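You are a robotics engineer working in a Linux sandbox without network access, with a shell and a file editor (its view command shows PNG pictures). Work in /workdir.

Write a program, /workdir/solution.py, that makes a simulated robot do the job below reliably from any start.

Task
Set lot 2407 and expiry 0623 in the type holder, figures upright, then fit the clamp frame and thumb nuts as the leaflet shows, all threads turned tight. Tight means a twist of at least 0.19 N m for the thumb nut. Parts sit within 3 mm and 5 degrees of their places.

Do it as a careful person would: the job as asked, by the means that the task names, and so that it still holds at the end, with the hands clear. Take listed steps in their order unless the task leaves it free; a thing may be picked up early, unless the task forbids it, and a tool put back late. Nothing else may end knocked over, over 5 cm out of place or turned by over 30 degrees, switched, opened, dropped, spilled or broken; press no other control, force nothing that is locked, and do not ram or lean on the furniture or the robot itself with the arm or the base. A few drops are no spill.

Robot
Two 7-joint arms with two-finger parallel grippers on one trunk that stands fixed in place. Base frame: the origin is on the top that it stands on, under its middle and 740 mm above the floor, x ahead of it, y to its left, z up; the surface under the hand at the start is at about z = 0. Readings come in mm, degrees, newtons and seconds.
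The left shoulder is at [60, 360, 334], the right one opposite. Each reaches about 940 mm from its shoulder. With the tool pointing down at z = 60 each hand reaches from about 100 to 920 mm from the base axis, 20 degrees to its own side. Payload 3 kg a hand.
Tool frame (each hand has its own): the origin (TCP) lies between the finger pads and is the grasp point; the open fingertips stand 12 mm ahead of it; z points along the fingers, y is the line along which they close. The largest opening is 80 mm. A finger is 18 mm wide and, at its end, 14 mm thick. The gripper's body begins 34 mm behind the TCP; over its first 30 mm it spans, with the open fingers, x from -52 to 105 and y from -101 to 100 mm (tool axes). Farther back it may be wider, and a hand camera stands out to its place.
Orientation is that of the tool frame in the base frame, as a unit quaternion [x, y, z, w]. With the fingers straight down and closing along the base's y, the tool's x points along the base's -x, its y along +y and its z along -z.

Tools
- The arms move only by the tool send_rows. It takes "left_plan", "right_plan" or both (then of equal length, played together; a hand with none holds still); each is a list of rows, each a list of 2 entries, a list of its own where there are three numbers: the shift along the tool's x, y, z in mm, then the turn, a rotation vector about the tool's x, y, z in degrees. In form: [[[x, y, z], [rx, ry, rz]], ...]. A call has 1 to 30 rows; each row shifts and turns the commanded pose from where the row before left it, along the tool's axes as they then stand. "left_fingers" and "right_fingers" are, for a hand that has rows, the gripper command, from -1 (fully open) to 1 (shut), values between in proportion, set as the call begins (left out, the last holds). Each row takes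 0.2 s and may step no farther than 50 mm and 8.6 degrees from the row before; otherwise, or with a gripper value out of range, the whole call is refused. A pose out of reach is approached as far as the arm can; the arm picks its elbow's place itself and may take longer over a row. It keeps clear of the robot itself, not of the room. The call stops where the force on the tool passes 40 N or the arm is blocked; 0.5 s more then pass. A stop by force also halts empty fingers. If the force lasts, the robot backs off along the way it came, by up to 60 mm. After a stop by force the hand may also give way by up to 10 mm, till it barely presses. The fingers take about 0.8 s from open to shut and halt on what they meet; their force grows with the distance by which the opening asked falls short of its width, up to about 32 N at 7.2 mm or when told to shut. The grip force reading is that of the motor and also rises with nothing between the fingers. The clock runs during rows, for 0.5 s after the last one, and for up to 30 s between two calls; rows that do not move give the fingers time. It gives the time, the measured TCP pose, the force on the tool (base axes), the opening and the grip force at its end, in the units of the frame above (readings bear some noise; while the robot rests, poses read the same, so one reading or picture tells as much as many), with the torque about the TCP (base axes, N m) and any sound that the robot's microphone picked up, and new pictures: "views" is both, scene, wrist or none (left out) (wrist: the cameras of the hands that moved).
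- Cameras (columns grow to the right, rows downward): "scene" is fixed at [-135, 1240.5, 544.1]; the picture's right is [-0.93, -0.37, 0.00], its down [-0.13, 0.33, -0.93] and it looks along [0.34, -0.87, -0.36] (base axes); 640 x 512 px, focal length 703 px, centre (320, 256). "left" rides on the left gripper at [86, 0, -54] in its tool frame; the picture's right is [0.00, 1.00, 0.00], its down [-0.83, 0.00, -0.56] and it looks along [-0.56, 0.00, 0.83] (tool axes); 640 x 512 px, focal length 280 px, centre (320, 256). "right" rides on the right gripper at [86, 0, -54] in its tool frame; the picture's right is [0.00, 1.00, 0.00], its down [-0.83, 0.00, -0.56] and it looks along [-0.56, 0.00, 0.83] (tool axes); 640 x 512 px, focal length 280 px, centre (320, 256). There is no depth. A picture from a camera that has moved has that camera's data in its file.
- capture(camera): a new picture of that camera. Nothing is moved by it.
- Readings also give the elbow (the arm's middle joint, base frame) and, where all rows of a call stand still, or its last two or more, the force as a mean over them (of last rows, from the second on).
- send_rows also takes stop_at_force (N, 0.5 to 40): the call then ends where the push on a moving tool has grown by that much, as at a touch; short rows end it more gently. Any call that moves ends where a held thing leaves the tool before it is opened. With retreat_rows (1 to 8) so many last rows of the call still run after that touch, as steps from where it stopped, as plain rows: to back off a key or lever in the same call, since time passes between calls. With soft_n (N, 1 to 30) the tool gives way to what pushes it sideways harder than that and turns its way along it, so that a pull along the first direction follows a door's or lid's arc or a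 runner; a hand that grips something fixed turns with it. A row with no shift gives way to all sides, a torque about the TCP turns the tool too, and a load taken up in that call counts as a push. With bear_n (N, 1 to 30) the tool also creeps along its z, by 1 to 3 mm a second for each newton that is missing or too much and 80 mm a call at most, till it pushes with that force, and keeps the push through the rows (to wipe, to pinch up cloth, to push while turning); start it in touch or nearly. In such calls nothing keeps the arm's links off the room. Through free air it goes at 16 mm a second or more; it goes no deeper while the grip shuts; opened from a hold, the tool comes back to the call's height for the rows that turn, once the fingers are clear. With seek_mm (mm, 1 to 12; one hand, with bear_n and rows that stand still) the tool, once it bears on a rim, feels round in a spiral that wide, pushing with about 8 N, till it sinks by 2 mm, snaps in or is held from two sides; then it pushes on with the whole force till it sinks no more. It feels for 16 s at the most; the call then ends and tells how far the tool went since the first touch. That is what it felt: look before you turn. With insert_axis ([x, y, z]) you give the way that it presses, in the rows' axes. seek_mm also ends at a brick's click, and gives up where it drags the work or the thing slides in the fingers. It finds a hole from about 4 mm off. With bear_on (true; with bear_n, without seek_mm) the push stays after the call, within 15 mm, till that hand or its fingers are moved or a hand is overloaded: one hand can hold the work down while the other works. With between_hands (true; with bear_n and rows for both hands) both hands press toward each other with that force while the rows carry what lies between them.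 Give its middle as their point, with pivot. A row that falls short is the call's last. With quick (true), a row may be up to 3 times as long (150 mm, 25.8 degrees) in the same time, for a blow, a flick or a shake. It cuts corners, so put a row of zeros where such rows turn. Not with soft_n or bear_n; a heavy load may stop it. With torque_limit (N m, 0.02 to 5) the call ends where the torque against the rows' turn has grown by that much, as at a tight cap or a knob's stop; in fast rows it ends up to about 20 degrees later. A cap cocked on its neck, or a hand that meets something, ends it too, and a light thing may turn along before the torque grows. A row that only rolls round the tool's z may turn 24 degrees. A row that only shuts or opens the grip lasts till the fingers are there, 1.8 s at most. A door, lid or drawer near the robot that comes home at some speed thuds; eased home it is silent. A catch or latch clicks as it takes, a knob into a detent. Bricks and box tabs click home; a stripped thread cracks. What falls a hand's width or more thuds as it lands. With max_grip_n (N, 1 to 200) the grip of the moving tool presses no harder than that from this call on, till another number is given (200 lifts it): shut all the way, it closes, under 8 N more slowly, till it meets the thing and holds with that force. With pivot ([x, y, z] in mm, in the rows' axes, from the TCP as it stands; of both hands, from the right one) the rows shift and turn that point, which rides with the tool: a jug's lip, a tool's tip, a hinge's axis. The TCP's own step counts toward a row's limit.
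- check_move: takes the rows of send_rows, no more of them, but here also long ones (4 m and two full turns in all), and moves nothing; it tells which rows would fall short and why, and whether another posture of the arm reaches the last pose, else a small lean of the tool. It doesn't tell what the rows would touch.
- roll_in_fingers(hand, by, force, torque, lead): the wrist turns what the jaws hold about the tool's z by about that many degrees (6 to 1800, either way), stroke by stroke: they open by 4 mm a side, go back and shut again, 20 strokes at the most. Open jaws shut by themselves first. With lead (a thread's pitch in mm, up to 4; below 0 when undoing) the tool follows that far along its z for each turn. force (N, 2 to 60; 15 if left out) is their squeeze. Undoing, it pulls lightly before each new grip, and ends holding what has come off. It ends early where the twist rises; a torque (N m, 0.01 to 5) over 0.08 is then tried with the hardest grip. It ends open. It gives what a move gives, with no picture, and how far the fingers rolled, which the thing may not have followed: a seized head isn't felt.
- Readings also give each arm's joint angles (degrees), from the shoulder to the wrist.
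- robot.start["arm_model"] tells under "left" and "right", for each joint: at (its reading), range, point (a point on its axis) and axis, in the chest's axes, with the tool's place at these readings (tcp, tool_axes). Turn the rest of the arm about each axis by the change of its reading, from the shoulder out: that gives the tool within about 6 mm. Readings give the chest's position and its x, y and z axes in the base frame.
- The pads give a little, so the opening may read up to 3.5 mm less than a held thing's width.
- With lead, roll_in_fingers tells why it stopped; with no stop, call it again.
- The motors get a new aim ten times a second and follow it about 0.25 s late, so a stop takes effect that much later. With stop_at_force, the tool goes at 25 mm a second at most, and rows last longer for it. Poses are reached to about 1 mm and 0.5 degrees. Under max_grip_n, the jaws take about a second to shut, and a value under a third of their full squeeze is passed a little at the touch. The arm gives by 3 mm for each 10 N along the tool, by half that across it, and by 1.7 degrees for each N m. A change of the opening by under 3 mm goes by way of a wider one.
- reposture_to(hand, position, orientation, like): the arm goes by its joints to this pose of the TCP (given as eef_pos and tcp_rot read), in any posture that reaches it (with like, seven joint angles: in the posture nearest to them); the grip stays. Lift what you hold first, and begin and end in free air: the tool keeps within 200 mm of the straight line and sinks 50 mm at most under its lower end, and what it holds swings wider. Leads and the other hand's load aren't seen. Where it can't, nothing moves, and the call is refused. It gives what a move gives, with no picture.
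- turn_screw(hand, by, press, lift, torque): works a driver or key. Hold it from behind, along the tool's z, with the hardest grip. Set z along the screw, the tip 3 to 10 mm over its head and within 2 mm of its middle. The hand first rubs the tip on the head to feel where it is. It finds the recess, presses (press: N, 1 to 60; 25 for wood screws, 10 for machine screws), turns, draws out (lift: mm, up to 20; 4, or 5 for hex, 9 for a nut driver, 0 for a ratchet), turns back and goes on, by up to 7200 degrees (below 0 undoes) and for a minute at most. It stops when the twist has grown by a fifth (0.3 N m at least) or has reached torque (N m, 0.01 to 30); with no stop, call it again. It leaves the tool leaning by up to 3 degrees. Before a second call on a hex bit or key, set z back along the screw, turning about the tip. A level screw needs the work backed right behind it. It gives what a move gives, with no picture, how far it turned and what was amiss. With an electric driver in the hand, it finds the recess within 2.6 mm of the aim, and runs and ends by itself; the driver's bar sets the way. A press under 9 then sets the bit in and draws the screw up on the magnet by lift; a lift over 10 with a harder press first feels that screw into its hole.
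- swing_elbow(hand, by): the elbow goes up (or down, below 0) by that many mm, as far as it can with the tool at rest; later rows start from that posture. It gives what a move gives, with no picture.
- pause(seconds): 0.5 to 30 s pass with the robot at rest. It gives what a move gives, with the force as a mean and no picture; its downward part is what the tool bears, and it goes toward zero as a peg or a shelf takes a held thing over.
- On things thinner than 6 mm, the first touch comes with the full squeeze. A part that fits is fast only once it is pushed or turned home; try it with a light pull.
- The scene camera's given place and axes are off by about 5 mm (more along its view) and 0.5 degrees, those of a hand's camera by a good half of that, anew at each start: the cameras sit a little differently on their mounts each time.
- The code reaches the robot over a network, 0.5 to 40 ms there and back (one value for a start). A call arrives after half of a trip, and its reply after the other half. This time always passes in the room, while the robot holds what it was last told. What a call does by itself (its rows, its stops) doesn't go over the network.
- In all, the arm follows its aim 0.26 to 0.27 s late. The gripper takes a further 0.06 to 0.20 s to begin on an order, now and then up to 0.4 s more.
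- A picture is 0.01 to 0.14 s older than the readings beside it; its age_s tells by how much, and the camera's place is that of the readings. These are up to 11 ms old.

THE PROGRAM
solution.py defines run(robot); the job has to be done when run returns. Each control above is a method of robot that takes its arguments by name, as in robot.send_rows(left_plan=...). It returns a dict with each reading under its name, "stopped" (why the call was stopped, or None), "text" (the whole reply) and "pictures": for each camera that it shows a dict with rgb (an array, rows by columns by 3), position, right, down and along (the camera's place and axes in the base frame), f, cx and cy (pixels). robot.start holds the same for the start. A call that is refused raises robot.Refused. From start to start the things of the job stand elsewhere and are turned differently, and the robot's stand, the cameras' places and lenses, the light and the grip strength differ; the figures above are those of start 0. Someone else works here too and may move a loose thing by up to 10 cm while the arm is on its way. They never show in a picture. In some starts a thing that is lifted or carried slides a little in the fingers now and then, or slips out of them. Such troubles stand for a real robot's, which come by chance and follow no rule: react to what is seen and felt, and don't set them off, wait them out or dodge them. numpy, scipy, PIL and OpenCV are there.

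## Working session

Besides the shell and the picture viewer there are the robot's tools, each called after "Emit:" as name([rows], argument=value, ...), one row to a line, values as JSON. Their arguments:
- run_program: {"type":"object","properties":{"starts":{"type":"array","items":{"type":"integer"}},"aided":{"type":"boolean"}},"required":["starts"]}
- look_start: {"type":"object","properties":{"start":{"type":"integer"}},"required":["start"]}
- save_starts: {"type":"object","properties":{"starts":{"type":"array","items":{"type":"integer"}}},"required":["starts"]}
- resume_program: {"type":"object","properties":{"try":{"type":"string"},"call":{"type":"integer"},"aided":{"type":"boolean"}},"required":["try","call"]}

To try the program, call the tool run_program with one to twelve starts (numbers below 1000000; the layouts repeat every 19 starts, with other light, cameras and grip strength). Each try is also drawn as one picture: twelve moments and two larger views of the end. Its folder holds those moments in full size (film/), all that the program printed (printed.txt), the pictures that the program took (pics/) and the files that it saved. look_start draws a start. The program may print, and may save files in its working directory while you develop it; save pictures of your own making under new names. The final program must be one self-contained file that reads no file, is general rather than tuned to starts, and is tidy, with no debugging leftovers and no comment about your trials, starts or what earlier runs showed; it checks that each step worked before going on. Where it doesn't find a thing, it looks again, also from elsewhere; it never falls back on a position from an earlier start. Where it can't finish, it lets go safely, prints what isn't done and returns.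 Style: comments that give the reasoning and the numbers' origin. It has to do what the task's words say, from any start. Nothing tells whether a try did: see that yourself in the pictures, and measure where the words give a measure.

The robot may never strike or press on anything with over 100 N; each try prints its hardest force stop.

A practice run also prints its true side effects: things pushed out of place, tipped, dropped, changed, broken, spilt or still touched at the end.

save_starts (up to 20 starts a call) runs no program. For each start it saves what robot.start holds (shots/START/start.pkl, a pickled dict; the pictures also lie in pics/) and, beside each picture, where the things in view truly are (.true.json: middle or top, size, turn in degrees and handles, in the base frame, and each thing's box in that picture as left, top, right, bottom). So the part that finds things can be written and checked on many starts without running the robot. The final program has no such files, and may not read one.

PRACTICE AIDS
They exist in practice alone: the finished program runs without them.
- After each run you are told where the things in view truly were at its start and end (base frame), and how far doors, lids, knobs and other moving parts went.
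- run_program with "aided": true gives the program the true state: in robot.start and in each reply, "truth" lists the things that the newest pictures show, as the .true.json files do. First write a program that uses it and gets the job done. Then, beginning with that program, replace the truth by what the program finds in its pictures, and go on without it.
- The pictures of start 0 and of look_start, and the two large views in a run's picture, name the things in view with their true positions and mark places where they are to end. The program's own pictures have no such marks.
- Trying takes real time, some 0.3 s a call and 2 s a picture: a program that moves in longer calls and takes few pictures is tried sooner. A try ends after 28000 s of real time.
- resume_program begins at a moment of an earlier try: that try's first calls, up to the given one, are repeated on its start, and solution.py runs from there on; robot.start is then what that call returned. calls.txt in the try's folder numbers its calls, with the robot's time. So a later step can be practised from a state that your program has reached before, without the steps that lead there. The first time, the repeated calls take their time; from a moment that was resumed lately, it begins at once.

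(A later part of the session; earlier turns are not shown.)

```bash
cd /workdir && cat src/40_finding.py src/45_types.py src/70_grips.py
```

```text
# ---------------------------------------------------------------------------
# Finding the large things: a coarse match of a flat pattern, then a fit of their edges.
# ---------------------------------------------------------------------------

MAP_STEP = 2.0
MAP = np.stack(np.meshgrid(np.arange(-20, 720, MAP_STEP), np.arange(-720, 720, MAP_STEP), indexing='ij'), -1)


def at_height(xy, z):
    return np.concatenate([xy, np.full(xy.shape[:-1] + (1,), z)], -1)


def level_map(views, layer, z, grid=MAP):
    """The mean of a layer over the views, laid on the level z, and where any of them sees it."""
    total, count = np.zeros((2,) + grid.shape[:2], np.float32)
    for view in views:
        pixels = view.project(at_height(grid, z))
        seen = view.sample('table', pixels) > 0
        total[seen] += view.sample(layer, pixels[seen])
        count += seen
    return total / np.maximum(count, 1), count > 0


def match_pattern(views, layer, z, patches, yaws, contrast):
    """(score, pose) where rectangles (x0, x1, y0, y1, value), painted in order, fit the level z best.

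    The score is a normalised correlation that fades where the layer varies less than `contrast`.
    """
    image, seen = level_map(views, layer, z)
    seen = seen.astype(np.float32)
    reach = np.abs(np.array(patches)[:, :4]).reshape(-1, 2, 2).max((0, 2))
    best = (-1.0, None)
    for yaw in yaws:
        half = np.ceil(abs(rot(2, yaw)[:2, :2]) @ reach / MAP_STEP)
        cells = np.stack(np.meshgrid(*(np.arange(-h, h + 1) for h in half), indexing='ij'), -1)
        x, y = np.moveaxis(MAP_STEP * cells @ rot(2, yaw)[:2, :2], -1, 0)
        pattern, used = np.zeros((2,) + x.shape, np.float32)
        for x0, x1, y0, y1, value in patches:
            inside = (x >= x0) & (x < x1) & (y >= y0) & (y < y1)
            pattern[inside], used[inside] = value, 1
        pattern = used * (pattern - pattern[used > 0].mean())
        n, a, aa, b, ab = (cv2.filter2D(m, -1, k, borderType=cv2.BORDER_CONSTANT) for m, k in (
            (seen, used), (image, used), (image ** 2, used), (seen, pattern), (image, pattern)))
        n = np.maximum(n, 1)
        spread = np.maximum(aa - a * a / n, 0) + contrast ** 2 * used.sum()
        score = (ab - a * b / n) / np.sqrt(spread * (pattern ** 2).sum())
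        if score.max() > best[0]:
            best = (score.max(), flat_pose(*MAP[np.unravel_index(score.argmax(), score.shape)], 0, yaw))
    return best


def rectangle_edges(centre, half, spacing, outward=1):
    """Rows of (point, direction along the edge, direction to its brighter side) round a level rectangle."""
    rows = []
    for (i, j), s in product(((0, 1), (1, 0)), (-1, 1)):
        for t in np.linspace(-1, 1, 1 + int(2 * half[j] / spacing)) * (half[j] - 2.5):
            across, along = np.eye(3)[i], np.eye(3)[j]
            rows.append([centre + s * half[i] * across + t * along, along, s * outward * across])
    return np.array(rows)


def find_edges(view, layer, pose, edges, reach, least):
    """Looks across each edge, up to `reach` mm, for the steepest rise of a layer; if `least` is negative, or fall.

    Returns the model points for which there is one, its pixel, and the edge's normal in the picture.
    """
    points = pose(edges[:, 0])
    pixels = view.project(points)
    along, across = (view.project(points + 0.1 * edges[:, k] @ pose.R.T) - pixels for k in (1, 2))
    normal = unit(along[:, ::-1] * (-1, 1))
    scale = 10 * (normal * across).sum(1)  # pixels per mm, signed
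    normal *= np.sign(scale)[:, None]
    steps = np.linspace(-1, 1, 25) * np.maximum(reach * abs(scale), 2.0)[:, None]
    track = pixels[:, None] + steps[..., None] * normal[:, None]
    rise = view.sample(layer, track + 0.5 * normal[:, None]) - view.sample(layer, track - 0.5 * normal[:, None])
    if least < 0:
        rise, least = abs(rise), -least
    i, k = np.arange(len(rise)), rise[:, 1:-1].argmax(1) + 1
    before, peak, after = rise[i, k - 1], rise[i, k], rise[i, k + 1]
    offset = steps[i, k] + (steps[:, 1] - steps[:, 0]) * (before - after) / np.minimum(2 * (before + after - 2 * peak), -1e-6)
    good = (peak > least) & (peak >= np.maximum(before, after)) & view.sample('free', track).all(1)
    return edges[good, 0], (pixels + offset[:, None] * normal)[good], normal[good]


def robust_fit(misses, x, scale, rounds=4):
    """Gauss-Newton on residuals in pixels; those well over `scale` count little.

    The unknowns are in units of their plausible error, and are drawn towards zero accordingly.
    Neighbouring pixels err together, so each counts as if it were off by a whole pixel.
    """
    for _ in range(rounds):
        r = misses(x)
        J = np.stack([(misses(x + step) - r) / 1e-3 for step in 1e-3 * np.eye(len(x))], 1)
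        weighted = J.T / (1 + (r / scale) ** 2)
        x = x - np.linalg.solve(weighted @ J + np.eye(len(x)), weighted @ r + x)
    return x


def leeway(shifts, turns, axes=np.eye(3)):
    """How far a pose may plausibly be off, along and about three axes."""
    return block_diag(axes * shifts, axes * turns)


def fit_edges(views, layer, edges, pose, freedom, reaches, least, mount_of=None):
    """Refines a pose, and the camera mount of one hand if asked, on a thing's edges.

    edges(view, pose) gives the edges to look for, freedom the pose's leeway. Returns the pose, the
    mount, and the share of the visible edge points that lie within 0.7 px of where they should.
    """
    first_mount = views[0].mounts.get(mount_of)

    def unpack(x):
        return pose.nudged(freedom @ x[:6]), first_mount and first_mount.nudged(MOUNT_LEEWAY @ x[6:])

    def misses(x):
        thing, mount = unpack(x)
        return np.concatenate([((view.project(thing(points), mount and view.tool @ mount) - pixels) * normals).sum(1)
                               for view, (points, pixels, normals) in zip(views, found)])

    x = np.zeros(12 if mount_of else 6)
    for reach in reaches:
        thing, mount = unpack(x)
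        if mount_of:
            views[0].mounts[mount_of] = mount
        sought = [edges(view, thing) for view in views]
        found = [find_edges(view, layer, thing, rows, reach, least) for view, rows in zip(views, sought)]
        x = robust_fit(misses, x, 0.3 * reach + 0.1)
    thing, mount = unpack(x)
    visible = sum(view.shows(thing(rows[:, 0])).sum() for view, rows in zip(views, sought))
    return thing, mount, (abs(misses(x)) < 0.7).sum() / max(visible, 20)


MOUNT_LEEWAY = leeway(3, 0.4)
POCKET_EDGES = np.concatenate([rectangle_edges(vec(0, y, BLOCK_TOP), POCKET_HALF, 4) for y in POCKETS_Y])
HOLDER_PATTERN = [(-17, 17, -105, 105, 1)] + [(-11, 11, y - 7, y + 7, 0) for y in POCKETS_Y]
BOARD_PATTERN = [(-56, 56, -106, 106, 0), (-48, 48, -98, 98, 1)] + [
    (x - 12, x + 12, y - 8, y + 8, 0.3) for x, y in BOARD_SOCKETS]
FRAME_PATTERN = [(-30, 30, -145, 145, 0), (-18, 18, -133, 133, 1), (-9, 9, -81, -7, 0), (-9, 9, 7, 81, 0)]
LEAFLET_PATTERN = [(-24, 24, -240, 240, 0), (0, 24, -210, 210, 1)]


def match_holder(view, yaws):
    return match_pattern([view], 'grey', BLOCK_TOP, HOLDER_PATTERN, yaws, 0.05)


def calibrate_camera(views, guess):
    """(holder pose, camera mount, quality) from one hand's views of the pockets.

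    A mount can be 8 mm off the data sheet, enough for an edge fit to lock on to the wrong pocket
    wall. So it is first worked out roughly, from how the holder seems to shift between the views.
    """
    hand, mounts = views[0].hand, views[0].mounts
    mounts[hand] = NOMINAL_MOUNT
    slides, seeming = [], []
    for view in views:
        score, pose = match_holder(view, guess.yaw + vec(-2, 0, 2))
        if score > 0.6 and norm(pose.p - guess.p) < 30:
            sight = pose((0, 0, BLOCK_TOP)) - view.camera.p
            slides.append(((np.eye(3) - np.outer(sight / sight[2], Z)) @ view.tool.R)[:2])
            seeming.append(pose.p[:2] - guess.p[:2])
    if not slides:
        return guess, NOMINAL_MOUNT, 0.0
    x = 8 * robust_fit(lambda x: (np.array(seeming) + 8 * (np.array(slides) @ x[2:] - x[:2])).ravel(), np.zeros(5), 4, 6)
    mounts[hand] = NOMINAL_MOUNT.shifted(x[2:])
    return fit_edges(views, 'grey', lambda view, pose: POCKET_EDGES, guess.shifted((*x[:2], 0)),
                     leeway((5, 5, 0), (0, 0, 3)), (6, 4, 3, 1.5, 1, 1), 0.02, hand)


def paint(view, boxes, corner=(0, 0), size=None):
    """The pixels that boxes cover, in a picture or in a part of it."""
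    mask = np.zeros(size or view.rgb.shape[:2], np.uint8)
    corners = boxes.corners().reshape(-1, 8, 3)
    for box in corners[((corners - view.camera.p) @ view.camera.R[:, 2]).min(1) > 10]:
        cv2.fillConvexPoly(mask, cv2.convexHull((16 * (view.project(box) - corner)).astype(np.int32)), 1, shift=4)
    return mask


def search_poses(views, seeds, poses, evidence, template):
    """Each of these poses, shifted to where it fits best near one of the seeds; the likeliest first.

    A pose scores by how template(view, pose, corner, size) agrees with evidence(view). Small shifts
    only slide a template across a picture, so one correlation tries them all.
    """
    shifts = at_height(np.array(list(product(np.arange(-14, 15, 1.0), repeat=2))), 0)
    origin = seeds[0]
    places = (seeds[:, None] + shifts).reshape(-1, 3)
    crops = []
    for view in views:
        scale = float(view.f / max((origin - view.camera.p) @ view.camera.R[:, 2], 60))
        slides = view.project(places) - view.project(origin)
        half, slack = int(32 * scale), int(min(abs(slides).max(), 150)) + 2
        corner = view.project(origin).round() - half
        crop = cv2.warpAffine(evidence(view).astype(np.float32), np.c_[np.eye(2), slack - corner], (2 * (half + slack) + 1,) * 2)
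        crops.append((view, crop / scale, corner, (2 * half + 1,) * 2, np.clip(slides.round().astype(int) + slack, 0, 2 * slack)))
    found = []
    for pose in poses:
        score = 0
        for view, crop, corner, size, slides in crops:
            pattern = template(view, pose.shifted(origin), corner, size).astype(np.float32)
            score = score + cv2.matchTemplate(crop, pattern, cv2.TM_CCORR)[slides[:, 1], slides[:, 0]]
        found.append((score.max(), pose.shifted(places[score.argmax()])))
    return [pose for _, pose in sorted(found, key=lambda f: -f[0])]


def unlike(poses, count):
    """The first few poses that differ by more than a little. Turned half round its axis, a part looks the same."""
    kept = []
    for pose in poses:
        if len(kept) < count and not any(pose.R[:, 2] @ k.R[:, 2] > 0.9 and abs(pose.R[:, 0] @ k.R[:, 0]) > 0.9 for k in kept):
            kept.append(pose)
    return kept


# True fits score well over the first. Under the second, less likely poses are tried as well.
GOOD_FIT = {'type': 0.7, 'nut': 0.36, 'frame': 0.35}
SURE_FIT = {'type': 0.85, 'nut': 0.5, 'frame': 0.65}
LEANING_DOUBT = 0.05  # a fit that is free to lean has to be that much better than one that lies flat


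def is_propped(place, solids):
    """Whether there is something for a small part to lean on."""
    return solids.above(place[2] + 1).distance(place + 5 * Z).min(initial=np.inf) < 25


# ---------------------------------------------------------------------------
# Finding types by their brass outline, and reading their figures.
# ---------------------------------------------------------------------------

# On its foot, a wide side, a narrow side (tipped 12 degrees on to the head's edge) or its head; or propped up.
TYPE_RESTS = [rot(2, yaw) @ rot(axis, tilt) for axis, tilt in ((0, 0), (0, 90), (1, 102), (0, 180))
              for yaw in range(0, 360 if tilt % 180 else 180, 10)]
TYPE_LEANS = [rot(2, yaw) @ rot(axis, tilt) for axis in (0, 1) for tilt in (28, 58, 125, 152) for yaw in range(0, 360, 15)]


def outline_edges(shape, solids, alike):
    """For fit_edges: the edges that form a shape's outline, where that can be made out.

    It can't be behind `solids`, nor in line with the things that are coloured `alike`.
    """
    rows = []
    for c, h in zip(shape.c, shape.h):
        for k, a, b in product(range(3), (-1, 1), (-1, 1)):
            offset = np.roll(vec(0, a, b), k) * h
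            rows += [(c + offset + t * (h[k] - 1.5) * np.eye(3)[k], np.eye(3)[k])
                     for t in np.linspace(-1, 1, 2 + int(min(h[k], 30)))]
    points, along = np.array(rows).transpose(1, 0, 2)

    def edges(view, pose):
        eye = pose.inverse()(view.camera.p)
        across = unit(np.cross(along, points - eye))
        left, right = (shape.blocks(eye, eye + 3 * (points + s * 0.4 * across - eye)) for s in (1, -1))
        keep = left != right
        keep &= ~solids.blocks(view.camera.p, pose(points + 1.5 * unit(eye - points)))
        keep &= np.isinf(alike.grown(1).depth(view.camera.p, pose(points) - view.camera.p))
        return np.stack([points, along, np.where(left[:, None], across, -across)], 1)[keep]

    return edges


def search_type(views, seeds, others, turns):
    """A pose scores for each brass pixel that it covers and loses for each other one."""
    return search_poses(views, seeds, [Pose(-R @ TYPE_MIDDLE, R) for R in turns],
                        lambda view: (2 * view.layer('brass') - 1) * view.layer('table') * (1 - paint(view, others)),
                        lambda view, pose, corner, size: paint(view, TYPE.at(pose), corner, size))


def overlap(view, pose, solids, others):
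    """(brass, all) pixels inside a type's visible outline, and the brass pixels in a 2.5 mm band round it."""
    shape, eye = TYPE.at(pose), view.camera.p
    pixels = np.argwhere(paint(view, shape.grown(2.5)) & view.layer('free'))[:, ::-1]
    rays, brass = view.rays(pixels), view.sample('brass', pixels) > 0
    depth, usable = shape.depth(eye, rays), np.isinf(others.grown(1).depth(eye, rays))
    inside = usable & (depth < solids.depth(eye, rays))
    # The figure is black, and in the shade the face round it is too dark to show its colour.
    face = TYPE_FACE.at(pose).depth(eye, rays)
    brass |= (face < depth + 0.1) & (view.sample('grey', pixels) < 0.6)
    return (inside & brass).sum(), inside.sum(), (usable & np.isinf(face) & np.isinf(depth) & brass).sum()


def refine_type(views, pose, freedom, solids, others, reaches=(2.5, 1.5, 1)):
    """(quality, pose) after a fit of the outline. A true fit scores 0.8 to 0.95."""
    solids, others = solids.near(pose.p, 90), others.near(pose.p, 150)
    pose, _, on_edges = fit_edges(views, 'yellow', outline_edges(TYPE, solids, others), pose, freedom, reaches, 0.03)
    both, inside, around = np.sum([overlap(view, pose, solids, others) for view in views], 0)
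    return 0.8 * both / max(inside + around, 60) + 0.2 * on_edges, pose


def fit_type(views, seeds, solids, others):
    """(quality, pose) of the type near the seeds, however it lies."""
    fits = []
    for turns, freedom, doubt in ((TYPE_RESTS, leeway((3, 3, 1.5), (0, 0, 8)), 0), (TYPE_LEANS, leeway(3, 8), LEANING_DOUBT)):
        for guess in unlike(search_type(views, seeds, others, turns), 6):
            quality, pose = refine_type(views, guess, freedom, solids, others)
            # Upright and upside down can look alike in outline; a legible figure settles it.
            figure, _, likeness, _ = read_figure(views, pose)
            if pose(CORNERS['type'])[:, 2].min() < -2.5:
                quality -= 0.2  # it would reach into the table
            fits.append((quality - doubt + (0.3 * np.clip(likeness - 0.7, -0.2, 0.2) if figure else 0), quality, pose))
        _, quality, pose = max(fits, key=lambda fit: fit[0])
        if not (0.55 < quality < SURE_FIT['type'] and is_propped(pose(TYPE_MIDDLE) - 10 * Z, solids)):
            break
    return quality, pose


def ellipse(width, height, centre=0.0):
    return [(width * np.sin(a), centre + height * np.cos(a)) for a in np.linspace(0, 2 * np.pi, 17)]


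# The figures' centre lines in mm (right, up), traced from the types; strokes are 1.7 mm wide.
STROKES = {
    '0': [ellipse(3.1, 5.5)],
    '1': [[(-1.8, 3.3), (0.7, 5.5), (0.7, -5.5)]],
    '2': [[(-3, 3.3), (-1.8, 4.9), (0, 5.5), (2, 4.8), (3.1, 2.8), (2.3, 0.8), (-2.9, -5.4), (3.1, -5.4)]],
    '3': [[(-2.8, 4.1), (-1.5, 5.1), (0, 5.4), (1.8, 4.6), (2.5, 2.9), (1.8, 1.1), (0, 0.3), (2, -0.6),
           (3, -2.6), (2.1, -4.6), (0, -5.4), (-2, -4.8), (-3.2, -3.8)]],
    '4': [[(1.7, -5.5), (1.7, 5.5), (-3.4, -2), (3.5, -2)]],
    '5': [[(2.6, 5.4), (-2.1, 5.4), (-2.5, 0.7), (-0.5, 1.4), (1.8, 0.5), (2.9, -1.9), (1.9, -4.4),
           (-0.5, -5.4), (-2.2, -5), (-3.1, -4.1)]],
    '6': [[(1.6, 5.6), (-0.6, 4.3), (-2.4, 1.8), (-3.2, -2)], ellipse(3.1, 3.1, -2.1)],
    '7': [[(-3.2, 5.4), (3.1, 5.4), (-1.2, -5.5)]],
    '8': [ellipse(2.5, 2.5, 3.1), ellipse(3.1, 3.1, -2.3)],
}
HALF_TURN = Pose((0, 0, 0), rot(2, 180))


def read_figure(views, pose):
    """(figure, pose with x towards the figure's top, correlation, lead over the next best reading).

    The face is laid flat at 4 pixels a millimetre and matched with each figure, both ways up.
    """
    face = np.stack(np.meshgrid(np.arange(32, -33, -1), np.arange(26, -27, -1), indexing='ij'), -1) / 4
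    points = pose(at_height(face, FIGURE_Z))
    scores, weights = {}, 0.0
    for view in views:
        sight = view.camera.p - points[32, 26]
        facing_us = unit(sight) @ pose.R[:, 2]
        if facing_us < 0.55 or not view.shows(points).all():
            continue
        image = view.sample('grey', view.project(points))
        pixel = norm(sight) / view.f  # mm
        weight = (facing_us / pixel) ** 2
        weights += weight
        for figure, lines in STROKES.items():
            pattern = np.ones((57, 45), np.float32)
            cv2.polylines(pattern, [np.int32(16 * (np.array(line) * (4, -4) + (22, 28))) for line in lines], False, 0, 7, shift=4)
            pattern = cv2.GaussianBlur(pattern, (0, 0), 4 * pixel)
            for way in (1, -1):
                fit = cv2.matchTemplate(image, pattern[::way, ::way].copy(), cv2.TM_CCOEFF_NORMED).max()
                scores[figure, way] = scores.get((figure, way), 0) + weight * fit
    if not scores:
        return None, pose, 0.0, 0.0
    figure, way = max(scores, key=scores.get)
    rival = max(s for (f, w), s in scores.items() if f != figure or w != way and figure not in '08')
    return figure, pose if way > 0 else pose @ HALF_TURN, scores[figure, way] / weights, (scores[figure, way] - rival) / weights
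# ---------------------------------------------------------------------------
# Ways to hold a part.
# ---------------------------------------------------------------------------

# Pairs of opposite faces: a pose midway between them with y across, their half sizes along that
# pose's x and z, their distance, and how far down its z the fingers may go. The first pair is
# the one by which the part is fitted. Across a type's head they must stay off its shoulders.
FACES = {
    'type': [(flat_pose(0, 0, 19, 90), vec(7, 7), 16.0, -5.5), (flat_pose(0, 0, 15, 0), vec(8, 11), 14.0, -np.inf),
             (flat_pose(0, 0, 7, 90), vec(7, 5), 22.0, -np.inf), (Pose((0, 0, 14), rot(0, 90)), vec(8, 7), 28.0, -np.inf)],
    'nut': [(flat_pose(0, 0, 12.5, yaw), vec(0.5, 5.5), 26.0, -np.inf) for yaw in range(0, 180, 15)],
    'frame': [(flat_pose(0, 0, 4, 90), vec(7, 4), 36.0, -np.inf)],
}
PAD_MIDDLE, PAD_HALF = vec(0, 0, 3), 8.0  # the pads are 18 mm square; their outermost millimetre is not relied on
FINGER_EDGES = np.array([(s * FINGER_HALF_WIDTH, 0, z) for s in (-1, 1) for z in np.linspace(FINGERTIP, -16, 15)]
                        + [(s * FINGER_HALF_WIDTH, 0, FINGERTIP) for s in np.linspace(-1, 1, 11)])
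# The hand may lean while it fits a part, to keep off the leaflet or an arm's foot.
FITTING_LEANS = {'type': (0, -15, 15, -30, 30), 'nut': (0, -15, 15), 'frame': (0, -15, 15)}
FLOOR_GAP = 1.5  # between the gripper and what a part rests on


class Grip:
    def __init__(self, tool, centre, width, cost, give=4.5):
        self.tool = tool  # the tool's pose in the part's frame
        self.centre = centre  # the point between the gripped faces, likewise
        self.width, self.cost = width, cost
        self.give = give  # how much less the opening may read; the pads give by up to 3.5 mm


def grips(kind, poses, purpose):
    """Grips that suit a part resting in each of these poses, for 'fitting' or for 'moving' it."""
    return grips_by_gravity(kind, tuple(tuple(pose.R[2].round(3)) for pose in poses), purpose)


@lru_cache(maxsize=None)
def grips_by_gravity(kind, ups, purpose):
    """All that counts of a pose is which way is up in the part's own frame."""
    ups, found = np.array(ups), []
    floors = (CORNERS[kind] @ ups.T).min(0)
    offsets = np.array([(x, 0, z) for x in np.arange(-14, 14.1, 1) for z in np.arange(-14, 14.1, 0.5)])
    for face, half, width, lowest in FACES[kind][:1] if (kind, purpose) == ('type', 'fitting') else FACES[kind]:
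        up, corners = ups @ face.R, hand_boxes(width + 16).corners()
        spots = np.array(list(product(np.linspace(-1, 1, 7), (0,), np.linspace(-1, 1, 7)))) * (half[0], 0, half[1])
        for yaw, lean in product((0, 180), FITTING_LEANS[kind] if purpose == 'fitting' else range(-180, 180, 5)):
            R = down(yaw, lean)
            slant = np.degrees(np.arccos(np.clip(-up @ R[:, 2], -1, 1))).max()
            if slant > 63 or abs(up[:, 1]).max() > 0.14:
                continue  # the hand comes from above, and the fingers close level
            tcp = offsets - R @ PAD_MIDDLE
            edges = tcp[:, None] + FINGER_EDGES @ R.T
            covered = (abs(spots @ R - (offsets @ R)[:, None]) < PAD_HALF).all(-1).mean(1)
            good = ((covered > 0.25) & ((edges[..., 2] >= lowest) | (abs(edges[..., 0]) > half[0] + 3)).all(1)
                    & (face(tcp) @ ups.T + (corners @ R.T @ up.T).min(0) >= floors + FLOOR_GAP).all(1))
            merit = np.where(good, np.minimum(covered / 0.7, 1) - 0.03 * norm(offsets, axis=1), -np.inf)
            if good.any():
                cost = 2 * (1 - merit.max()) + slant / (12 if purpose == 'fitting' else 40)
                found.append(Grip(face @ Pose(tcp[merit.argmax()], R), face.p, width, cost))
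    return sorted(found, key=lambda grip: grip.cost)


def rough_grips(part):
    """Ways just to get a part between the pads, however it lies: also askew, or with the pads' corners."""
    yaws, stations, found = range(0, 360, 10), (0,), []
    if part.kind == 'frame':  # across it, anywhere along its length
        yaws, stations = heading(part.pose.R[:, 1]) + vec(0, 180), range(-120, 121, 20)
    for yaw, lean, station in product(yaws, range(-60, 61, 10), stations):
        R, centre = down(yaw, lean), MIDDLES[part.kind] + station * Y
        across = (CORNERS[part.kind] - centre) @ part.pose.R.T @ R[:, 1]
        for x, z in product((0, -6, 6), (0, 4, 7.5, 10)):
            tcp = part.pose(centre) - R @ (PAD_MIDDLE + (x, -(across.max() + across.min()) / 2, z))
            cost = (np.hypot(x, z) + np.ptp(across)) / 4 + (abs(lean) + abs(station)) / 30
            found.append(Grip(part.pose.inverse() @ Pose(tcp, R), centre, np.ptp(across) + 2, cost, np.ptp(across) - 3))
    return sorted(found, key=lambda grip: grip.cost)


class Rest:
    """A way to put a part down: it is let go tipped by a rotation vector, and rocks from there into `pose`."""

    def __init__(self, kind, R, tip=0 * X):
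        self.pose, self.cost = resting(kind, R), norm(tip) / 15
        tipped, corners = Pose((0, 0, 0), turn(tip)) @ self.pose, CORNERS[kind]
        edge = corners[tipped(corners)[:, 2].argmin()]
        self.let_go = tipped.shifted(self.pose(edge) * (1, 1, 0) - tipped(edge))


def rests(kind, R, *tips):
    return [Rest(kind, R)] + [Rest(kind, R, s * tip) for tip in tips for s in (-1, 1)]


# Near the table the hand can only swing through about 85 degrees, so parts are let go a little
# short of upright. A type would topple beyond 28 degrees about x or 40 about y, a nut beyond 31.
UPRIGHT = {'type': rests('type', np.eye(3), 10 * X, 19 * X, 20 * Y, 30 * Y),
           'nut': rests('nut', np.eye(3), 10 * X, 20 * X),
           'frame': rests('frame', np.eye(3))}
# The halfway house for a part that is upside down.
ON_ITS_SIDE = {'type': [rest for spin, tip in ((90 * X, 25 * X), (102 * Y, 15 * Y)) for s in (-1, 1)
                        for rest in rests('type', turn(s * spin), tip)],
               'nut': rests('nut', rot(0, 90), 16 * X),
               'frame': []}
```

```bash
cd /workdir && cat src/60_rig.py dev/debug.py dev/full.py dev/faults.py dev/dv.py
```

```text
# ---------------------------------------------------------------------------
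# Moving the arms. One arm works at a time while the other is parked.
# ---------------------------------------------------------------------------

STILL = [[0, 0, 0], [0, 0, 0]]
TRAVEL_GAP = 18.0  # kept between a travelling hand or its load and the things on the table
TALL_GAP = 45.0  # from the leaflet and the wall, which the hand passes at speed


class Trouble(Exception):
    """A step did not work; the caller looks again and tries anew."""


class Rig:
    def __init__(self, robot, room):
        self.robot, self.reading = robot, robot.start
        self.room = room  # returns the boxes of everything on the table
        self.mounts = {hand: NOMINAL_MOUNT for hand in HANDS}
        # Rows add to the commanded pose, and the measured one scatters round that by 0.5 mm.
        # Correcting from the measured pose would double the scatter, so the commands are tallied.
        self.aims = {hand: self.pose(hand) for hand in HANDS}
        self.active = None
        self.load = None  # boxes of what the active hand holds, in its tool frame
        self.shunned = []  # (hand, tool pose, gap to the robot's body) where the robot would not go
        self.random = np.random.default_rng(0)

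    # Readings

    def pose(self, hand):
        return Pose(self.reading[f'{hand}_eef_pos'], Rotation.from_quat(self.reading[f'{hand}_tcp_rot']).as_matrix())

    def joints(self, hand):
        return np.array(self.reading[f'{hand}_joint angles'], float)

    def opening(self, hand):
        return float(self.reading[f'{hand}_finger_gap'])

    def call(self, control, arm, **arguments):
        """Runs a control that moves one arm; returns why it was stopped, or None."""
        try:
            self.reading = getattr(self.robot, control)(**arguments)
        except self.robot.Refused as refusal:
            raise Trouble(f'{control} was refused: {refusal}') from None
        self.aims[arm] = self.pose(arm)
        return self.reading['stopped']

    def expect(self, hand, aim):
        if aim.is_near(self.pose(hand), 3, 2):
            self.aims[hand] = aim

    # Straight moves

    def send(self, hand, rows, opening=None, **options):
        if opening is not None:
            options[f'{hand}_fingers'] = float(np.clip(1 - 2 * opening / OPEN, -1, 1))
        aim = self.aims[hand]
        for shift, spin in rows:
            aim = aim @ Pose(shift, turn(spin))
        stopped = self.call('send_rows', hand, **{f'{hand}_plan': rows}, **options)
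        if 'bear_n' in options:
            aim = Pose((*aim.p[:2], self.pose(hand).p[2]), aim.R)
        if not stopped and 'seek_mm' not in options:
            self.expect(hand, aim)
        return stopped

    @staticmethod
    def rows(start, goal, step, turn_step=6.0):
        """Equal rows that take the tool straight from start to goal."""
        shift, spin = goal.p - start.p, rotvec(start.R.T @ goal.R)
        n = max(1, int(np.ceil(max(norm(shift) / step, norm(spin) / turn_step))))
        return [[(shift @ start.R @ turn(spin * i / n) / n).tolist(), (spin / n).tolist()] for i in range(n)]

    def rows_through(self, start, goals):
        """One row to each of these poses in turn."""
        return [self.rows(a, b, np.inf, np.inf)[0] for a, b in zip([start] + goals, goals)]

    def line(self, hand, goal, step=20.0):
        """Moves straight to goal by `step` a row. After a push the tally can be off, so a miss is made good once."""
        for _ in range(2):
            rows = self.rows(self.aims[hand], goal, step)
            for i in range(0, len(rows), 30):
                stopped = self.send(hand, rows[i:i + 30])
                if stopped:
                    raise Trouble(stopped)
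            if norm(self.pose(hand).p - goal.p) < 3:
                return
            log('line missed', self.pose(hand).p - goal.p, self.reading['text'][-200:].replace('\n', ' '))
        raise self.shun(hand, goal)

    def feel(self, hand, goal, last, force):
        """Goes straight to goal, the last millimetres slowly and only till the push grows by `force`.

        A stop takes effect 0.25 s late: at 1.25 mm a row that is 1.5 mm, or 5 N more.
        Returns whether it met something.
        """
        way = self.aims[hand].p - goal.p
        if norm(way) > last + 2:
            self.line(hand, goal.shifted(last * unit(way)), 8)
        rows = self.rows(self.aims[hand], goal, 1.25)
        return any(self.send(hand, rows[i:i + 30], stop_at_force=force) for i in range(0, len(rows), 30))

    def can_follow(self, hand, goals):
        """Asks the robot whether it can follow straight lines through these poses."""
        rows = self.rows_through(self.pose(hand), goals)
        return 'fall short' not in self.robot.check_move(**{f'{hand}_plan': rows})['text']

    def check_way(self, hand, goals):
        if not self.can_follow(hand, goals):
            raise self.shun(hand, goals[-1])

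    def shun(self, hand, pose):
        """Keeps later plans away from a pose, and from equally tight ones near it. Returns the trouble to raise."""
        q = postures(hand, pose)
        gap = self_gap(hand, q[abs(q - self.joints(hand)).max(1).argsort()[:1]], PARKED).min(initial=np.inf)
        self.shunned.append((hand, pose, gap if gap < SELF_GAP_SURE + 5 else 0))
        log('SHUN', hand, pose.p, round(pose.yaw), pose.R[:, 2], self.joints(hand).round(), round(gap))
        return Trouble(f'the {hand} arm does not get there')

    def set_fingers(self, hand, opening, **options):
        # Still rows give the fingers their 0.8 s for the full stroke and up to 0.4 s to begin.
        rows = 3 + int(abs(opening - self.opening(hand)) / 20)
        return self.send(hand, [STILL] * rows, opening, **options)

    def photograph(self, hand):
        """A picture with the arm at rest, so that it belongs to the pose read beside it."""
        self.send(hand, [STILL] * 2, views='wrist')
        return View(self.reading['pictures'][hand], hand, self.pose(hand), self.opening(hand), self.mounts)

    # Choosing postures

    def outline(self, opening):
        """The gripper with whatever it holds."""
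        return Boxes.join([hand_boxes(opening)] + ([self.load] if self.load else []))

    def posture_for(self, hand, poses, near=None):
        """(cost, joints) of the best posture at the first pose that leads on through the others."""
        needed = SELF_GAP
        for (arm, bad, gap), pose in product(self.shunned, poses):
            if arm == hand and pose.is_near(bad, 3.5, 8):
                return None
            if norm(pose.p - bad.p) < 15:
                needed = max(needed, gap + 1.5)
        if min(map(foot_gap, poses)) < needed:
            return None
        room, onward, q = self.room(), None, None
        for pose in reversed(poses):
            later, q = q, postures(hand, pose)
            if not len(q):
                return None
            q = q[np.argsort(strain(q))[:90]]
            gap = self_gap(hand, q, PARKED)
            cost = strain(q) + (np.maximum(SELF_GAP_EASY - gap, 0) / 17) ** 2 + 1.5 * np.maximum(SELF_GAP_SURE - gap, 0)
            if onward is not None:
                change = abs(q[:, None] - later).max(-1)
                cost = cost + np.where(change < 35, onward + (change / 25) ** 2, np.inf).min(1)
            keep = (gap > needed) & (link_gap(hand, q, room) > 8) & np.isfinite(cost)
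            if not keep.any():
                return None
            q, onward = q[keep], cost[keep]
        cost = onward / len(poses)
        if near is not None:
            cost = cost + abs(q - near) @ vec(1, 1, 1, 1, 1, 1, 0.4) / 500
        return cost.min(), q[cost.argmin()]

    def effort(self, hand, poses):
        """Like posture_for, but counting the way there from where the arms are now."""
        found = self.posture_for(hand, poses, self.joints(hand) if hand == self.active else PARKED)
        return found and (found[0] + 0.4 * (hand != self.active), found[1])

    # Travelling by the joints

    def sweep_is_clear(self, hand, room, q0, q1, to_anywhere=False):
        """Whether the joints can go straight from q0 to q1. A tight spot is put up with if it is where
        the sweep begins, or where it has to end."""
        rough = forward(hand, np.linspace(q0, q1, 7))[2]
        q = np.linspace(q0, q1, 3 + int(norm(np.diff(rough, axis=0), axis=-1).max(1).sum() / 20))  # every 20 mm
        p, R, _ = forward(hand, q)
        along = unit(p[-1] - p[0])
        nearest = p[0] + np.clip((p - p[0]) @ along, 0, norm(p[-1] - p[0]))[:, None] * along
        # reposture_to takes a way of its own once the tool strays 200 mm or sinks 50 mm.
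        if norm(p - nearest, axis=1).max() > 160 or p[:, 2].min() < min(p[0, 2], p[-1, 2]) - 35:
            return False
        outline, tall = self.outline(self.opening(hand)), room.above(150)
        for gaps, wanted in ((outline.gap(p, R, room), TRAVEL_GAP), (link_gap(hand, q, room), TRAVEL_GAP),
                             (outline.gap(p, R, tall, TALL_GAP), TALL_GAP), (link_gap(hand, q, tall), TALL_GAP),
                             (self_gap(hand, q, self.joints(other_hand(hand))), 40.0)):
            if gaps.min() < min(wanted, gaps[0] - 1, np.inf if to_anywhere else gaps[-1] - 1):
                return False
        return True

    def open_air(self, hand, q0, q1, spread):
        """A random posture, roughly between two others, with the hand well over the table."""
        share, pull = self.random.random((2, 60, 1))
        q = q0 + share * (q1 - q0)
        q[:, :6] += pull * (RAISED[:6] - q[:, :6])
        q = np.clip(q + self.random.normal(0, spread, q.shape), JOINT_LOW + 10, JOINT_HIGH - 10)
        p = forward(hand, q)[0]
        return q[(abs(p - (330, 0, 380)) < (200, 600, 260)).all(1).argmax()]

    def route(self, hand, start, goal):
        """Postures that lead from start to goal. Trees of clear sweeps grow from both ends till they meet."""
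        clear = partial(self.sweep_is_clear, hand, self.room())
        trees = [[start]], [[goal]]  # a tree is a list of ways from its root
        way = [start, goal] if clear(start, goal) else None
        for attempt in range(600):
            if way:
                break
            mine, theirs = trees[attempt % 2], trees[1 - attempt % 2]
            target = self.open_air(hand, start, goal, min(3 + attempt / 4, 45))
            stem = min(mine, key=lambda known: norm(known[-1] - target))
            steps = (stem[-1] + share * (target - stem[-1]) for share in (1, 0.4, 0.12))
            q = next((q for q in steps if clear(stem[-1], q, to_anywhere=True)), None)
            if q is not None:
                mine.append(stem + [q])
                for other in sorted(theirs, key=lambda known: norm(known[-1] - q))[:3]:
                    if not way and clear(q, other[-1]):
                        way = (mine[-1] + other[::-1])[::(1, -1)[attempt % 2]]
        if not way:
            raise self.shun(hand, Pose(*forward(hand, goal)[:2]))
        stops = [0]
        while stops[-1] < len(way) - 1:  # leave out what isn't needed
            stops.append(next(i for i in range(len(way) - 1, 0, -1) if i == stops[-1] + 1 or clear(way[stops[-1]], way[i])))
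        return [way[i] for i in stops[1:]]

    def travel(self, hand, goal, parking=False):
        """Takes an arm to a posture, after parking the other arm."""
        if self.active not in (None, hand):
            self.travel(self.active, PARKED, parking=True)
        self.active = hand
        for q in self.route(hand, self.joints(hand), goal):
            self.hop(hand, q)
        if parking:
            self.active = None

    def hop(self, hand, q, splits=3):
        """One sweep of the joints. A refused sweep is halved, till a straight line is much the same."""
        p, R, _ = forward(hand, q)
        try:
            stopped = self.call('reposture_to', hand, hand=hand, position=p.tolist(),
                                orientation=Rotation.from_matrix(R).as_quat().tolist(), like=q.tolist())
            self.expect(hand, Pose(p, R))
        except Trouble:
            if not Pose(p, R).is_near(self.pose(hand), 90, 45):
                if not splits:
                    raise self.shun(hand, Pose(p, R)) from None
                self.hop(hand, (self.joints(hand) + q) / 2, splits - 1)
                return self.hop(hand, q, splits - 1)
            self.check_way(hand, [Pose(p, R)])
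            return self.line(hand, Pose(p, R), 30)
        if stopped:
            raise Trouble(stopped)

    def withdraw(self):
        """From the start poses, which may be just over the leaflet: up and back, then park."""
        for hand in HANDS:
            start = self.pose(hand)
            self.line(hand, Pose((start.p[0] - 40, start.p[1], max(start.p[2], 340) + 60), start.R), 40)
        for hand in HANDS:
            self.travel(hand, PARKED, parking=True)

    def rise(self, hand, height):
        """Up, till all of the gripper and its load is at that height; aslant where an arm's foot is in the way."""
        start = self.aims[hand]
        lift = height - self.outline(self.opening(hand)).at(start).corners()[:, 2].min()
        if lift > 1:
            away = unit((start.p - SHOULDER * (1, -np.sign(start.p[1]), 1)) * (1, 1, 0))
            goals = [start.shifted(lift * (Z + slant * away)) for slant in (0, 0.3, 0.7)]
            self.line(hand, next((goal for goal in goals if self.can_follow(hand, [goal])), goals[0]), 12)

    # Looking

    def look(self, target, distance, wish, hands=HANDS, opening=OPEN):
        """Photographs a point from the reachable camera pose that best suits wish(yaw, lean, sight).

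        wish gives a cost, or None to rule the pose out. Returns None where there is no such pose.
        """
        room, options = self.room(), []
        for yaw, lean in product(range(-180, 180, 15), (-20, -10, 0, 10, 20, 34, 45)):
            camera = Pose((0, 0, 0), down(yaw, lean)) @ NOMINAL_MOUNT
            sight = camera.R[:, 2]
            cost = wish(yaw, lean, sight)
            if cost is not None:
                options.append((cost, Pose(target - distance * sight - camera.p, down(yaw, lean))))
        options.sort(key=lambda option: option[0])
        gaps = hand_boxes(opening).gap(np.array([o.p for _, o in options]), np.array([o.R for _, o in options]), room)
        found = []
        for (cost, pose), gap in zip(options, gaps):
            if len(found) >= 8 or found and cost > min(f[0] for f in found):
                break
            if gap > TRAVEL_GAP:
                efforts = [(self.effort(hand, [pose]), hand) for hand in hands]
                found += [(cost + e[0], hand, e[1]) for e, hand in efforts if e]
        for _, hand, q in sorted(found, key=lambda f: f[0])[:4]:
            try:
                self.travel(hand, q)
                if abs(self.opening(hand) - opening) > 3:
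                    self.set_fingers(hand, opening)
                return self.photograph(hand)
            except Trouble:
                continue
        return None


def facing(yaw_wanted, lean_wanted):
    """A wish for Rig.look: this way of holding the hand, or the nearest that can be had."""
    return lambda yaw, lean, sight: abs(wrap(yaw - yaw_wanted)) / 25 + abs(lean - lean_wanted) / 12




# ---- dev only ----
import pickle, time, sys, traceback
np.set_printoptions(suppress=True, precision=2, linewidth=200)
_LOG = open('log.txt', 'w', buffering=1); _N = [0]; _VIEWS = []
def log(*a): print(*a, file=_LOG)
def instrument(job, verbose=False):
    rig = job.rig; call = rig.call; photo = rig.photograph
    def logged(control, arm, **a):
        try: r = call(control, arm, **a)
        except Trouble as e: log('REFUSED', control, rig.joints(a.get('hand', rig.active)).round(), np.round(a.get('like', 0)), str(e)[:150]); raise
        _N[0] += 1
        if r or any(k in a for k in ('seek_mm', 'by')):
            h = arm; extra = {k: v for k, v in a.items() if 'plan' not in k}
            text = ' '.join(l for l in rig.reading['text'].split('\n') if not l.startswith(('left', 'right', 'chest', 't:', 'truth')))
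            text = text.replace('the commanded pose is now the measured one', 'C=M')
            log(f"#{_N[0]} t{rig.reading['t']}", control, extra, 'p', rig.pose(h).p, 'F', np.array(rig.reading[f'{h}_ft_force']), 'T', np.array(rig.reading[f'{h}_wrist_torque']), 'gap', rig.opening(h), '|', text[:420])
        return r
    def photograph(hand):
        v = photo(hand)
        _VIEWS.append(dict(tag=str(_N[0]), png=cv2.imencode('.png', v.rgb)[1], hand=hand, p=v.tool.p, R=v.tool.R, opening=v.opening, truth=rig.reading.get('truth')))
        log(f'#{_N[0]} photo {len(_VIEWS) - 1} {hand} t{rig.reading["t"]}')
        return v
    rig.call, rig.photograph = logged, photograph
def dump(job, name):
    sc = job.scene; P = lambda p: p and (p.p, p.R)
    pickle.dump(dict(n=_N[0], t=job.rig.reading['t'], done=set(job.done), searches=job.searches, types={k: sc.parts.index(p) for k, p in job.types.items() if p in sc.parts}, mounts={h: P(m) for h, m in job.rig.mounts.items()}, active=job.rig.active, holder=P(sc.holder), board=P(sc.board),
                     fixed={k: (b.c, b.R, b.h) for k, b in sc.fixed.items()}, parts=[(p.kind, P(p.pose), p.figure, p.placed) for p in sc.parts]), open(f'state_{name}.pkl', 'wb'))
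    log(f'#{_N[0]} STATE {name} t{job.rig.reading["t"]}')
def restore(job, path):
    d = pickle.load(open(path, 'rb')); sc = job.scene; P = lambda p: p and Pose(*p)
    job.rig.mounts.update({h: P(m) for h, m in d['mounts'].items()}); job.rig.active = d['active']; sc.holder, sc.board = P(d['holder']), P(d['board'])
    sc.fixed = {k: Boxes(*b) for k, b in d['fixed'].items()}; _N[0] = d['n']
    for kind, pose, figure, placed in d['parts']: sc.parts.append(Part(kind, P(pose), figure)); sc.parts[-1].placed = placed
    job.done = d.get('done', set()); job.searches = d.get('searches', 0); job.types = {k: sc.parts[i] for k, i in d.get('types', {}).items()}
def finish(job):
    pickle.dump(_VIEWS, open('views.pkl', 'wb')); log('cpu', time.process_time())
def find_state(robot):
    import glob
    found = [f for f in sorted(glob.glob('/workdir/runs/0[3-9]*/state_*.pkl')) if 'drop' not in f and abs(pickle.load(open(f, 'rb'))['t'] - robot.start['t']) < 0.051]
    log('STATE', found); return globals().get('STATE') or found[-1]
def run(robot):
    job = Job(robot); instrument(job)
    recover, survey, count = job.recover, job.steps['finding the type holder'], [0]
    def logged_recover():
        count[0] += 1; dump(job, f'before{count[0]}'); recover()
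        log('LOOSE', *[f'{p.kind} {p.figure} {p.middle.round()} {p.pose.R[:, 2].round(1)};' for p in job.scene.loose()])
        pickle.dump(_VIEWS, open('views.pkl', 'wb'))
    def logged_survey():
        r = survey(); dump(job, 'survey'); return r
    job.recover = logged_recover; job.steps['finding the type holder'] = logged_survey
    def dumping(name, tag):
        step, seen = job.steps[name], []
        def wrapped():
            if not seen: seen.append(1); dump(job, tag)
            return step()
        job.steps[name] = wrapped
    for name, tag in ((job.type_step(4), 'half'), ('the clamp frame', 'frame'), ('the thumb nut at the LOT end', 'nut1'), ('the thumb nut at the EXP end', 'nut2')): dumping(name, tag)
    try:
        job.work(); job.finish()
    except Exception: log(traceback.format_exc()); print('EXCEPTION')
    log('UNDONE', job.undone()); print('undone', job.undone())
    finish(job)
# resumes the job and lets go of the load at chosen moments, to practise the recovery
FAULTS = []; SEED = 0
def run(robot):
    job = Job(robot); instrument(job); restore(job, find_state(robot)); rig, sc = job.rig, job.scene
    rng = np.random.default_rng(SEED + int(robot.start['t'])); todo = list(FAULTS); carry, pick, recover, count = job.carry, job.pick, job.recover, [0]
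    def let_go(how):
        log('FAULT', how, job.held.kind, sc.holder.inverse()(rig.pose(job.hand).p).round())
        rig.set_fingers(job.hand, 60); rig.set_fingers(job.hand, 0)
    def due(*hows):
        return todo and todo[0][0] == job.held.kind and todo[0][1] in hows and todo.pop(0)[1]
    def faulty_pick(part, *how):
        pick(part, *how)
        if due('lift'): let_go('lift'); job.check_grip()
    def faulty_carry(goal, aside=0, stroke=0):
        carry(goal, aside, stroke)
        if goal.p[2] < 15: return
        how = due('there', 'over', 'skew')
        if how in ('over', 'skew'):
            shift = vec(*rng.normal(0, 1 if how == 'over' else 7, 2), -rng.uniform(0, 15)); rig.line(job.hand, rig.aims[job.hand].shifted(shift - aside), 8)
        if how: let_go(how)
    def logged_recover():
        count[0] += 1; dump(job, f'before{count[0]}'); recover()
        log('LOOSE', *[f'{p.kind} {p.figure} {sc.holder.inverse()(p.middle).round()} {p.pose.R[:, 2].round(1)};' for p in sc.loose()])
        pickle.dump(_VIEWS, open('views.pkl', 'wb'))
    job.carry, job.pick, job.recover = faulty_carry, faulty_pick, logged_recover
    try:
        job.work(); job.finish()
    except Exception: log(traceback.format_exc()); print('EXCEPTION')
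    log('UNDONE', job.undone()); print('undone', job.undone(), 'faults left', todo)
    finish(job)
import pickle,glob,sys,os
for _f in sorted(glob.glob('/workdir/src/*.py')): exec(compile(open(_f).read(),_f,'exec'))
from mont import mont
np.set_printoptions(suppress=True,precision=2,linewidth=200)
def load(run):
    d='/workdir/runs/'+run; mounts={h:NOMINAL_MOUNT for h in HANDS}; out=[]
    for r in pickle.load(open(d+'/views.pkl','rb')):
        v=View(dict(rgb=cv2.imdecode(r['png'],1),f=280.,cx=320.,cy=256.),r['hand'],Pose(r['p'],r['R']),r['opening'],mounts); v.tag=r['tag']; v.truth=r.get('truth'); out.append(v)
    return out

RUNS=['009_start0']+[f'010_start{i}' for i in (3,5,10,11,13,16,17)]
def truth(V,tags=('survey',)):
    T={}
    for v in V:
        if v.tag in tags:
            for t in v.truth: T[(t['name'],round(t['centre'][0]/8),round(t['centre'][1]/8))]=t
    return list(T.values())
def crop(v,c,half=40,zoom=4,draw=(),img=None):
    px=v.project(c).round(); im=v.rgb if img is None else np.clip(np.repeat(img[...,None],3,2),0,255).astype(np.uint8)
    M=np.array([[zoom,0,-zoom*(px[0]-half)],[0,zoom,-zoom*(px[1]-half)]],float)
    out=cv2.warpAffine(np.ascontiguousarray(im),M,(2*half*zoom,)*2,flags=cv2.INTER_CUBIC)
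    for pts,col in draw:
        for q in (v.project(pts)@M[:,:2].T+M[:,2]).reshape(-1,2): cv2.circle(out,tuple(int(round(k)) for k in np.clip(q,-1e4,1e4)),1,col,-1)
    return out
def log(*a): pass
def calibrated(run):
    """views of a full run, with mounts refitted from its first views"""
    V=load(run); f=f'/tmp/cal2_{run}.pkl'
    import re
    text=open(f'/workdir/runs/{run}/log.txt').read()
    m=re.search(r'PARTS \[(.*?)\] (\S+)',text); H=flat_pose(*map(float,m[1].split()),float(m[2]))
    n=len(re.findall(r' photo ',text[:m.start()]))
    if not os.path.exists(f):
        d={}
        for hand in HANDS:
            _,mm,q=fit_edges([v for v in V[:n] if v.hand==hand],'grey',lambda v,p:POCKET_EDGES,H,leeway((10,10,0),(0,0,3)),(7,5,3,1.5,1,1),0.02,hand); d[hand]=(mm.p,mm.R)
        pickle.dump(d,open(f,'wb'))
    for h,m in pickle.load(open(f,'rb')).items(): V[0].mounts[h]=Pose(*m)
    return V,H,n
def wire(boxes,n=12):
    c=boxes.corners().reshape(-1,8,3); t=np.linspace(0,1,n)[:,None]
    return np.concatenate([b[i]+t*(b[i^k]-b[i]) for b in c for i in range(8) for k in (1,2,4) if i<i^k])
class FakeRobot:
    def __init__(s):
        s.start={}
        for h in HANDS:
            p,R,_=forward(h,PARKED); s.start.update({f'{h}_eef_pos':p,f'{h}_tcp_rot':Rotation.from_matrix(R).as_quat(),f'{h}_joint angles':PARKED,f'{h}_finger_gap':80})
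def fake_job(i):
    """a Job whose scene holds layout i's true fixed things"""
    import layouts
    job=Job(FakeRobot()); sc=job.scene; del sc.fixed['unknown']; T=layouts.things(i)
    for t in T:
        P=flat_pose(*t['centre'][:2],0,t['yaw']+90)
        if t['name']=='type board': sc.board=P; sc.fixed['board']=BOARD.at(P); sc.holder=P@Pose((-105,-275,0)); sc.fixed['holder']=HOLDER.at(sc.holder)
        if t['name']=='code leaflet': sc.fixed['leaflet']=LEAFLET.at(P@Pose((-68,0,0)))
        if t['name']=='blue clamp frame': sc.parts.append(Part('frame',P.shifted(14*Z)))
        if 'figure' in t['name'] and t['tilt']<5: sc.parts.append(Part('type',P.shifted((t['centre'][2]-14)*Z)))
        if t['name']=='thumb nut': sc.parts.append(Part('nut',P))
    return job,T
def real_job(run,name='survey'):
    job=Job(FakeRobot()); d=pickle.load(open(f'/workdir/runs/{run}/state_{name}.pkl','rb')); sc=job.scene; P=lambda p: p and Pose(*p)
    job.rig.mounts.update({h:P(m) for h,m in d['mounts'].items()}); sc.holder,sc.board=P(d['holder']),P(d['board'])
    sc.fixed={k:Boxes(*b) for k,b in d['fixed'].items()}; sc.fixed['bases']=ARM_BASES; sc.furnish()
    for kind,pose,figure,placed in d['parts']: sc.parts.append(Part(kind,P(pose),figure)); sc.parts[-1].placed=placed
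    return job
```

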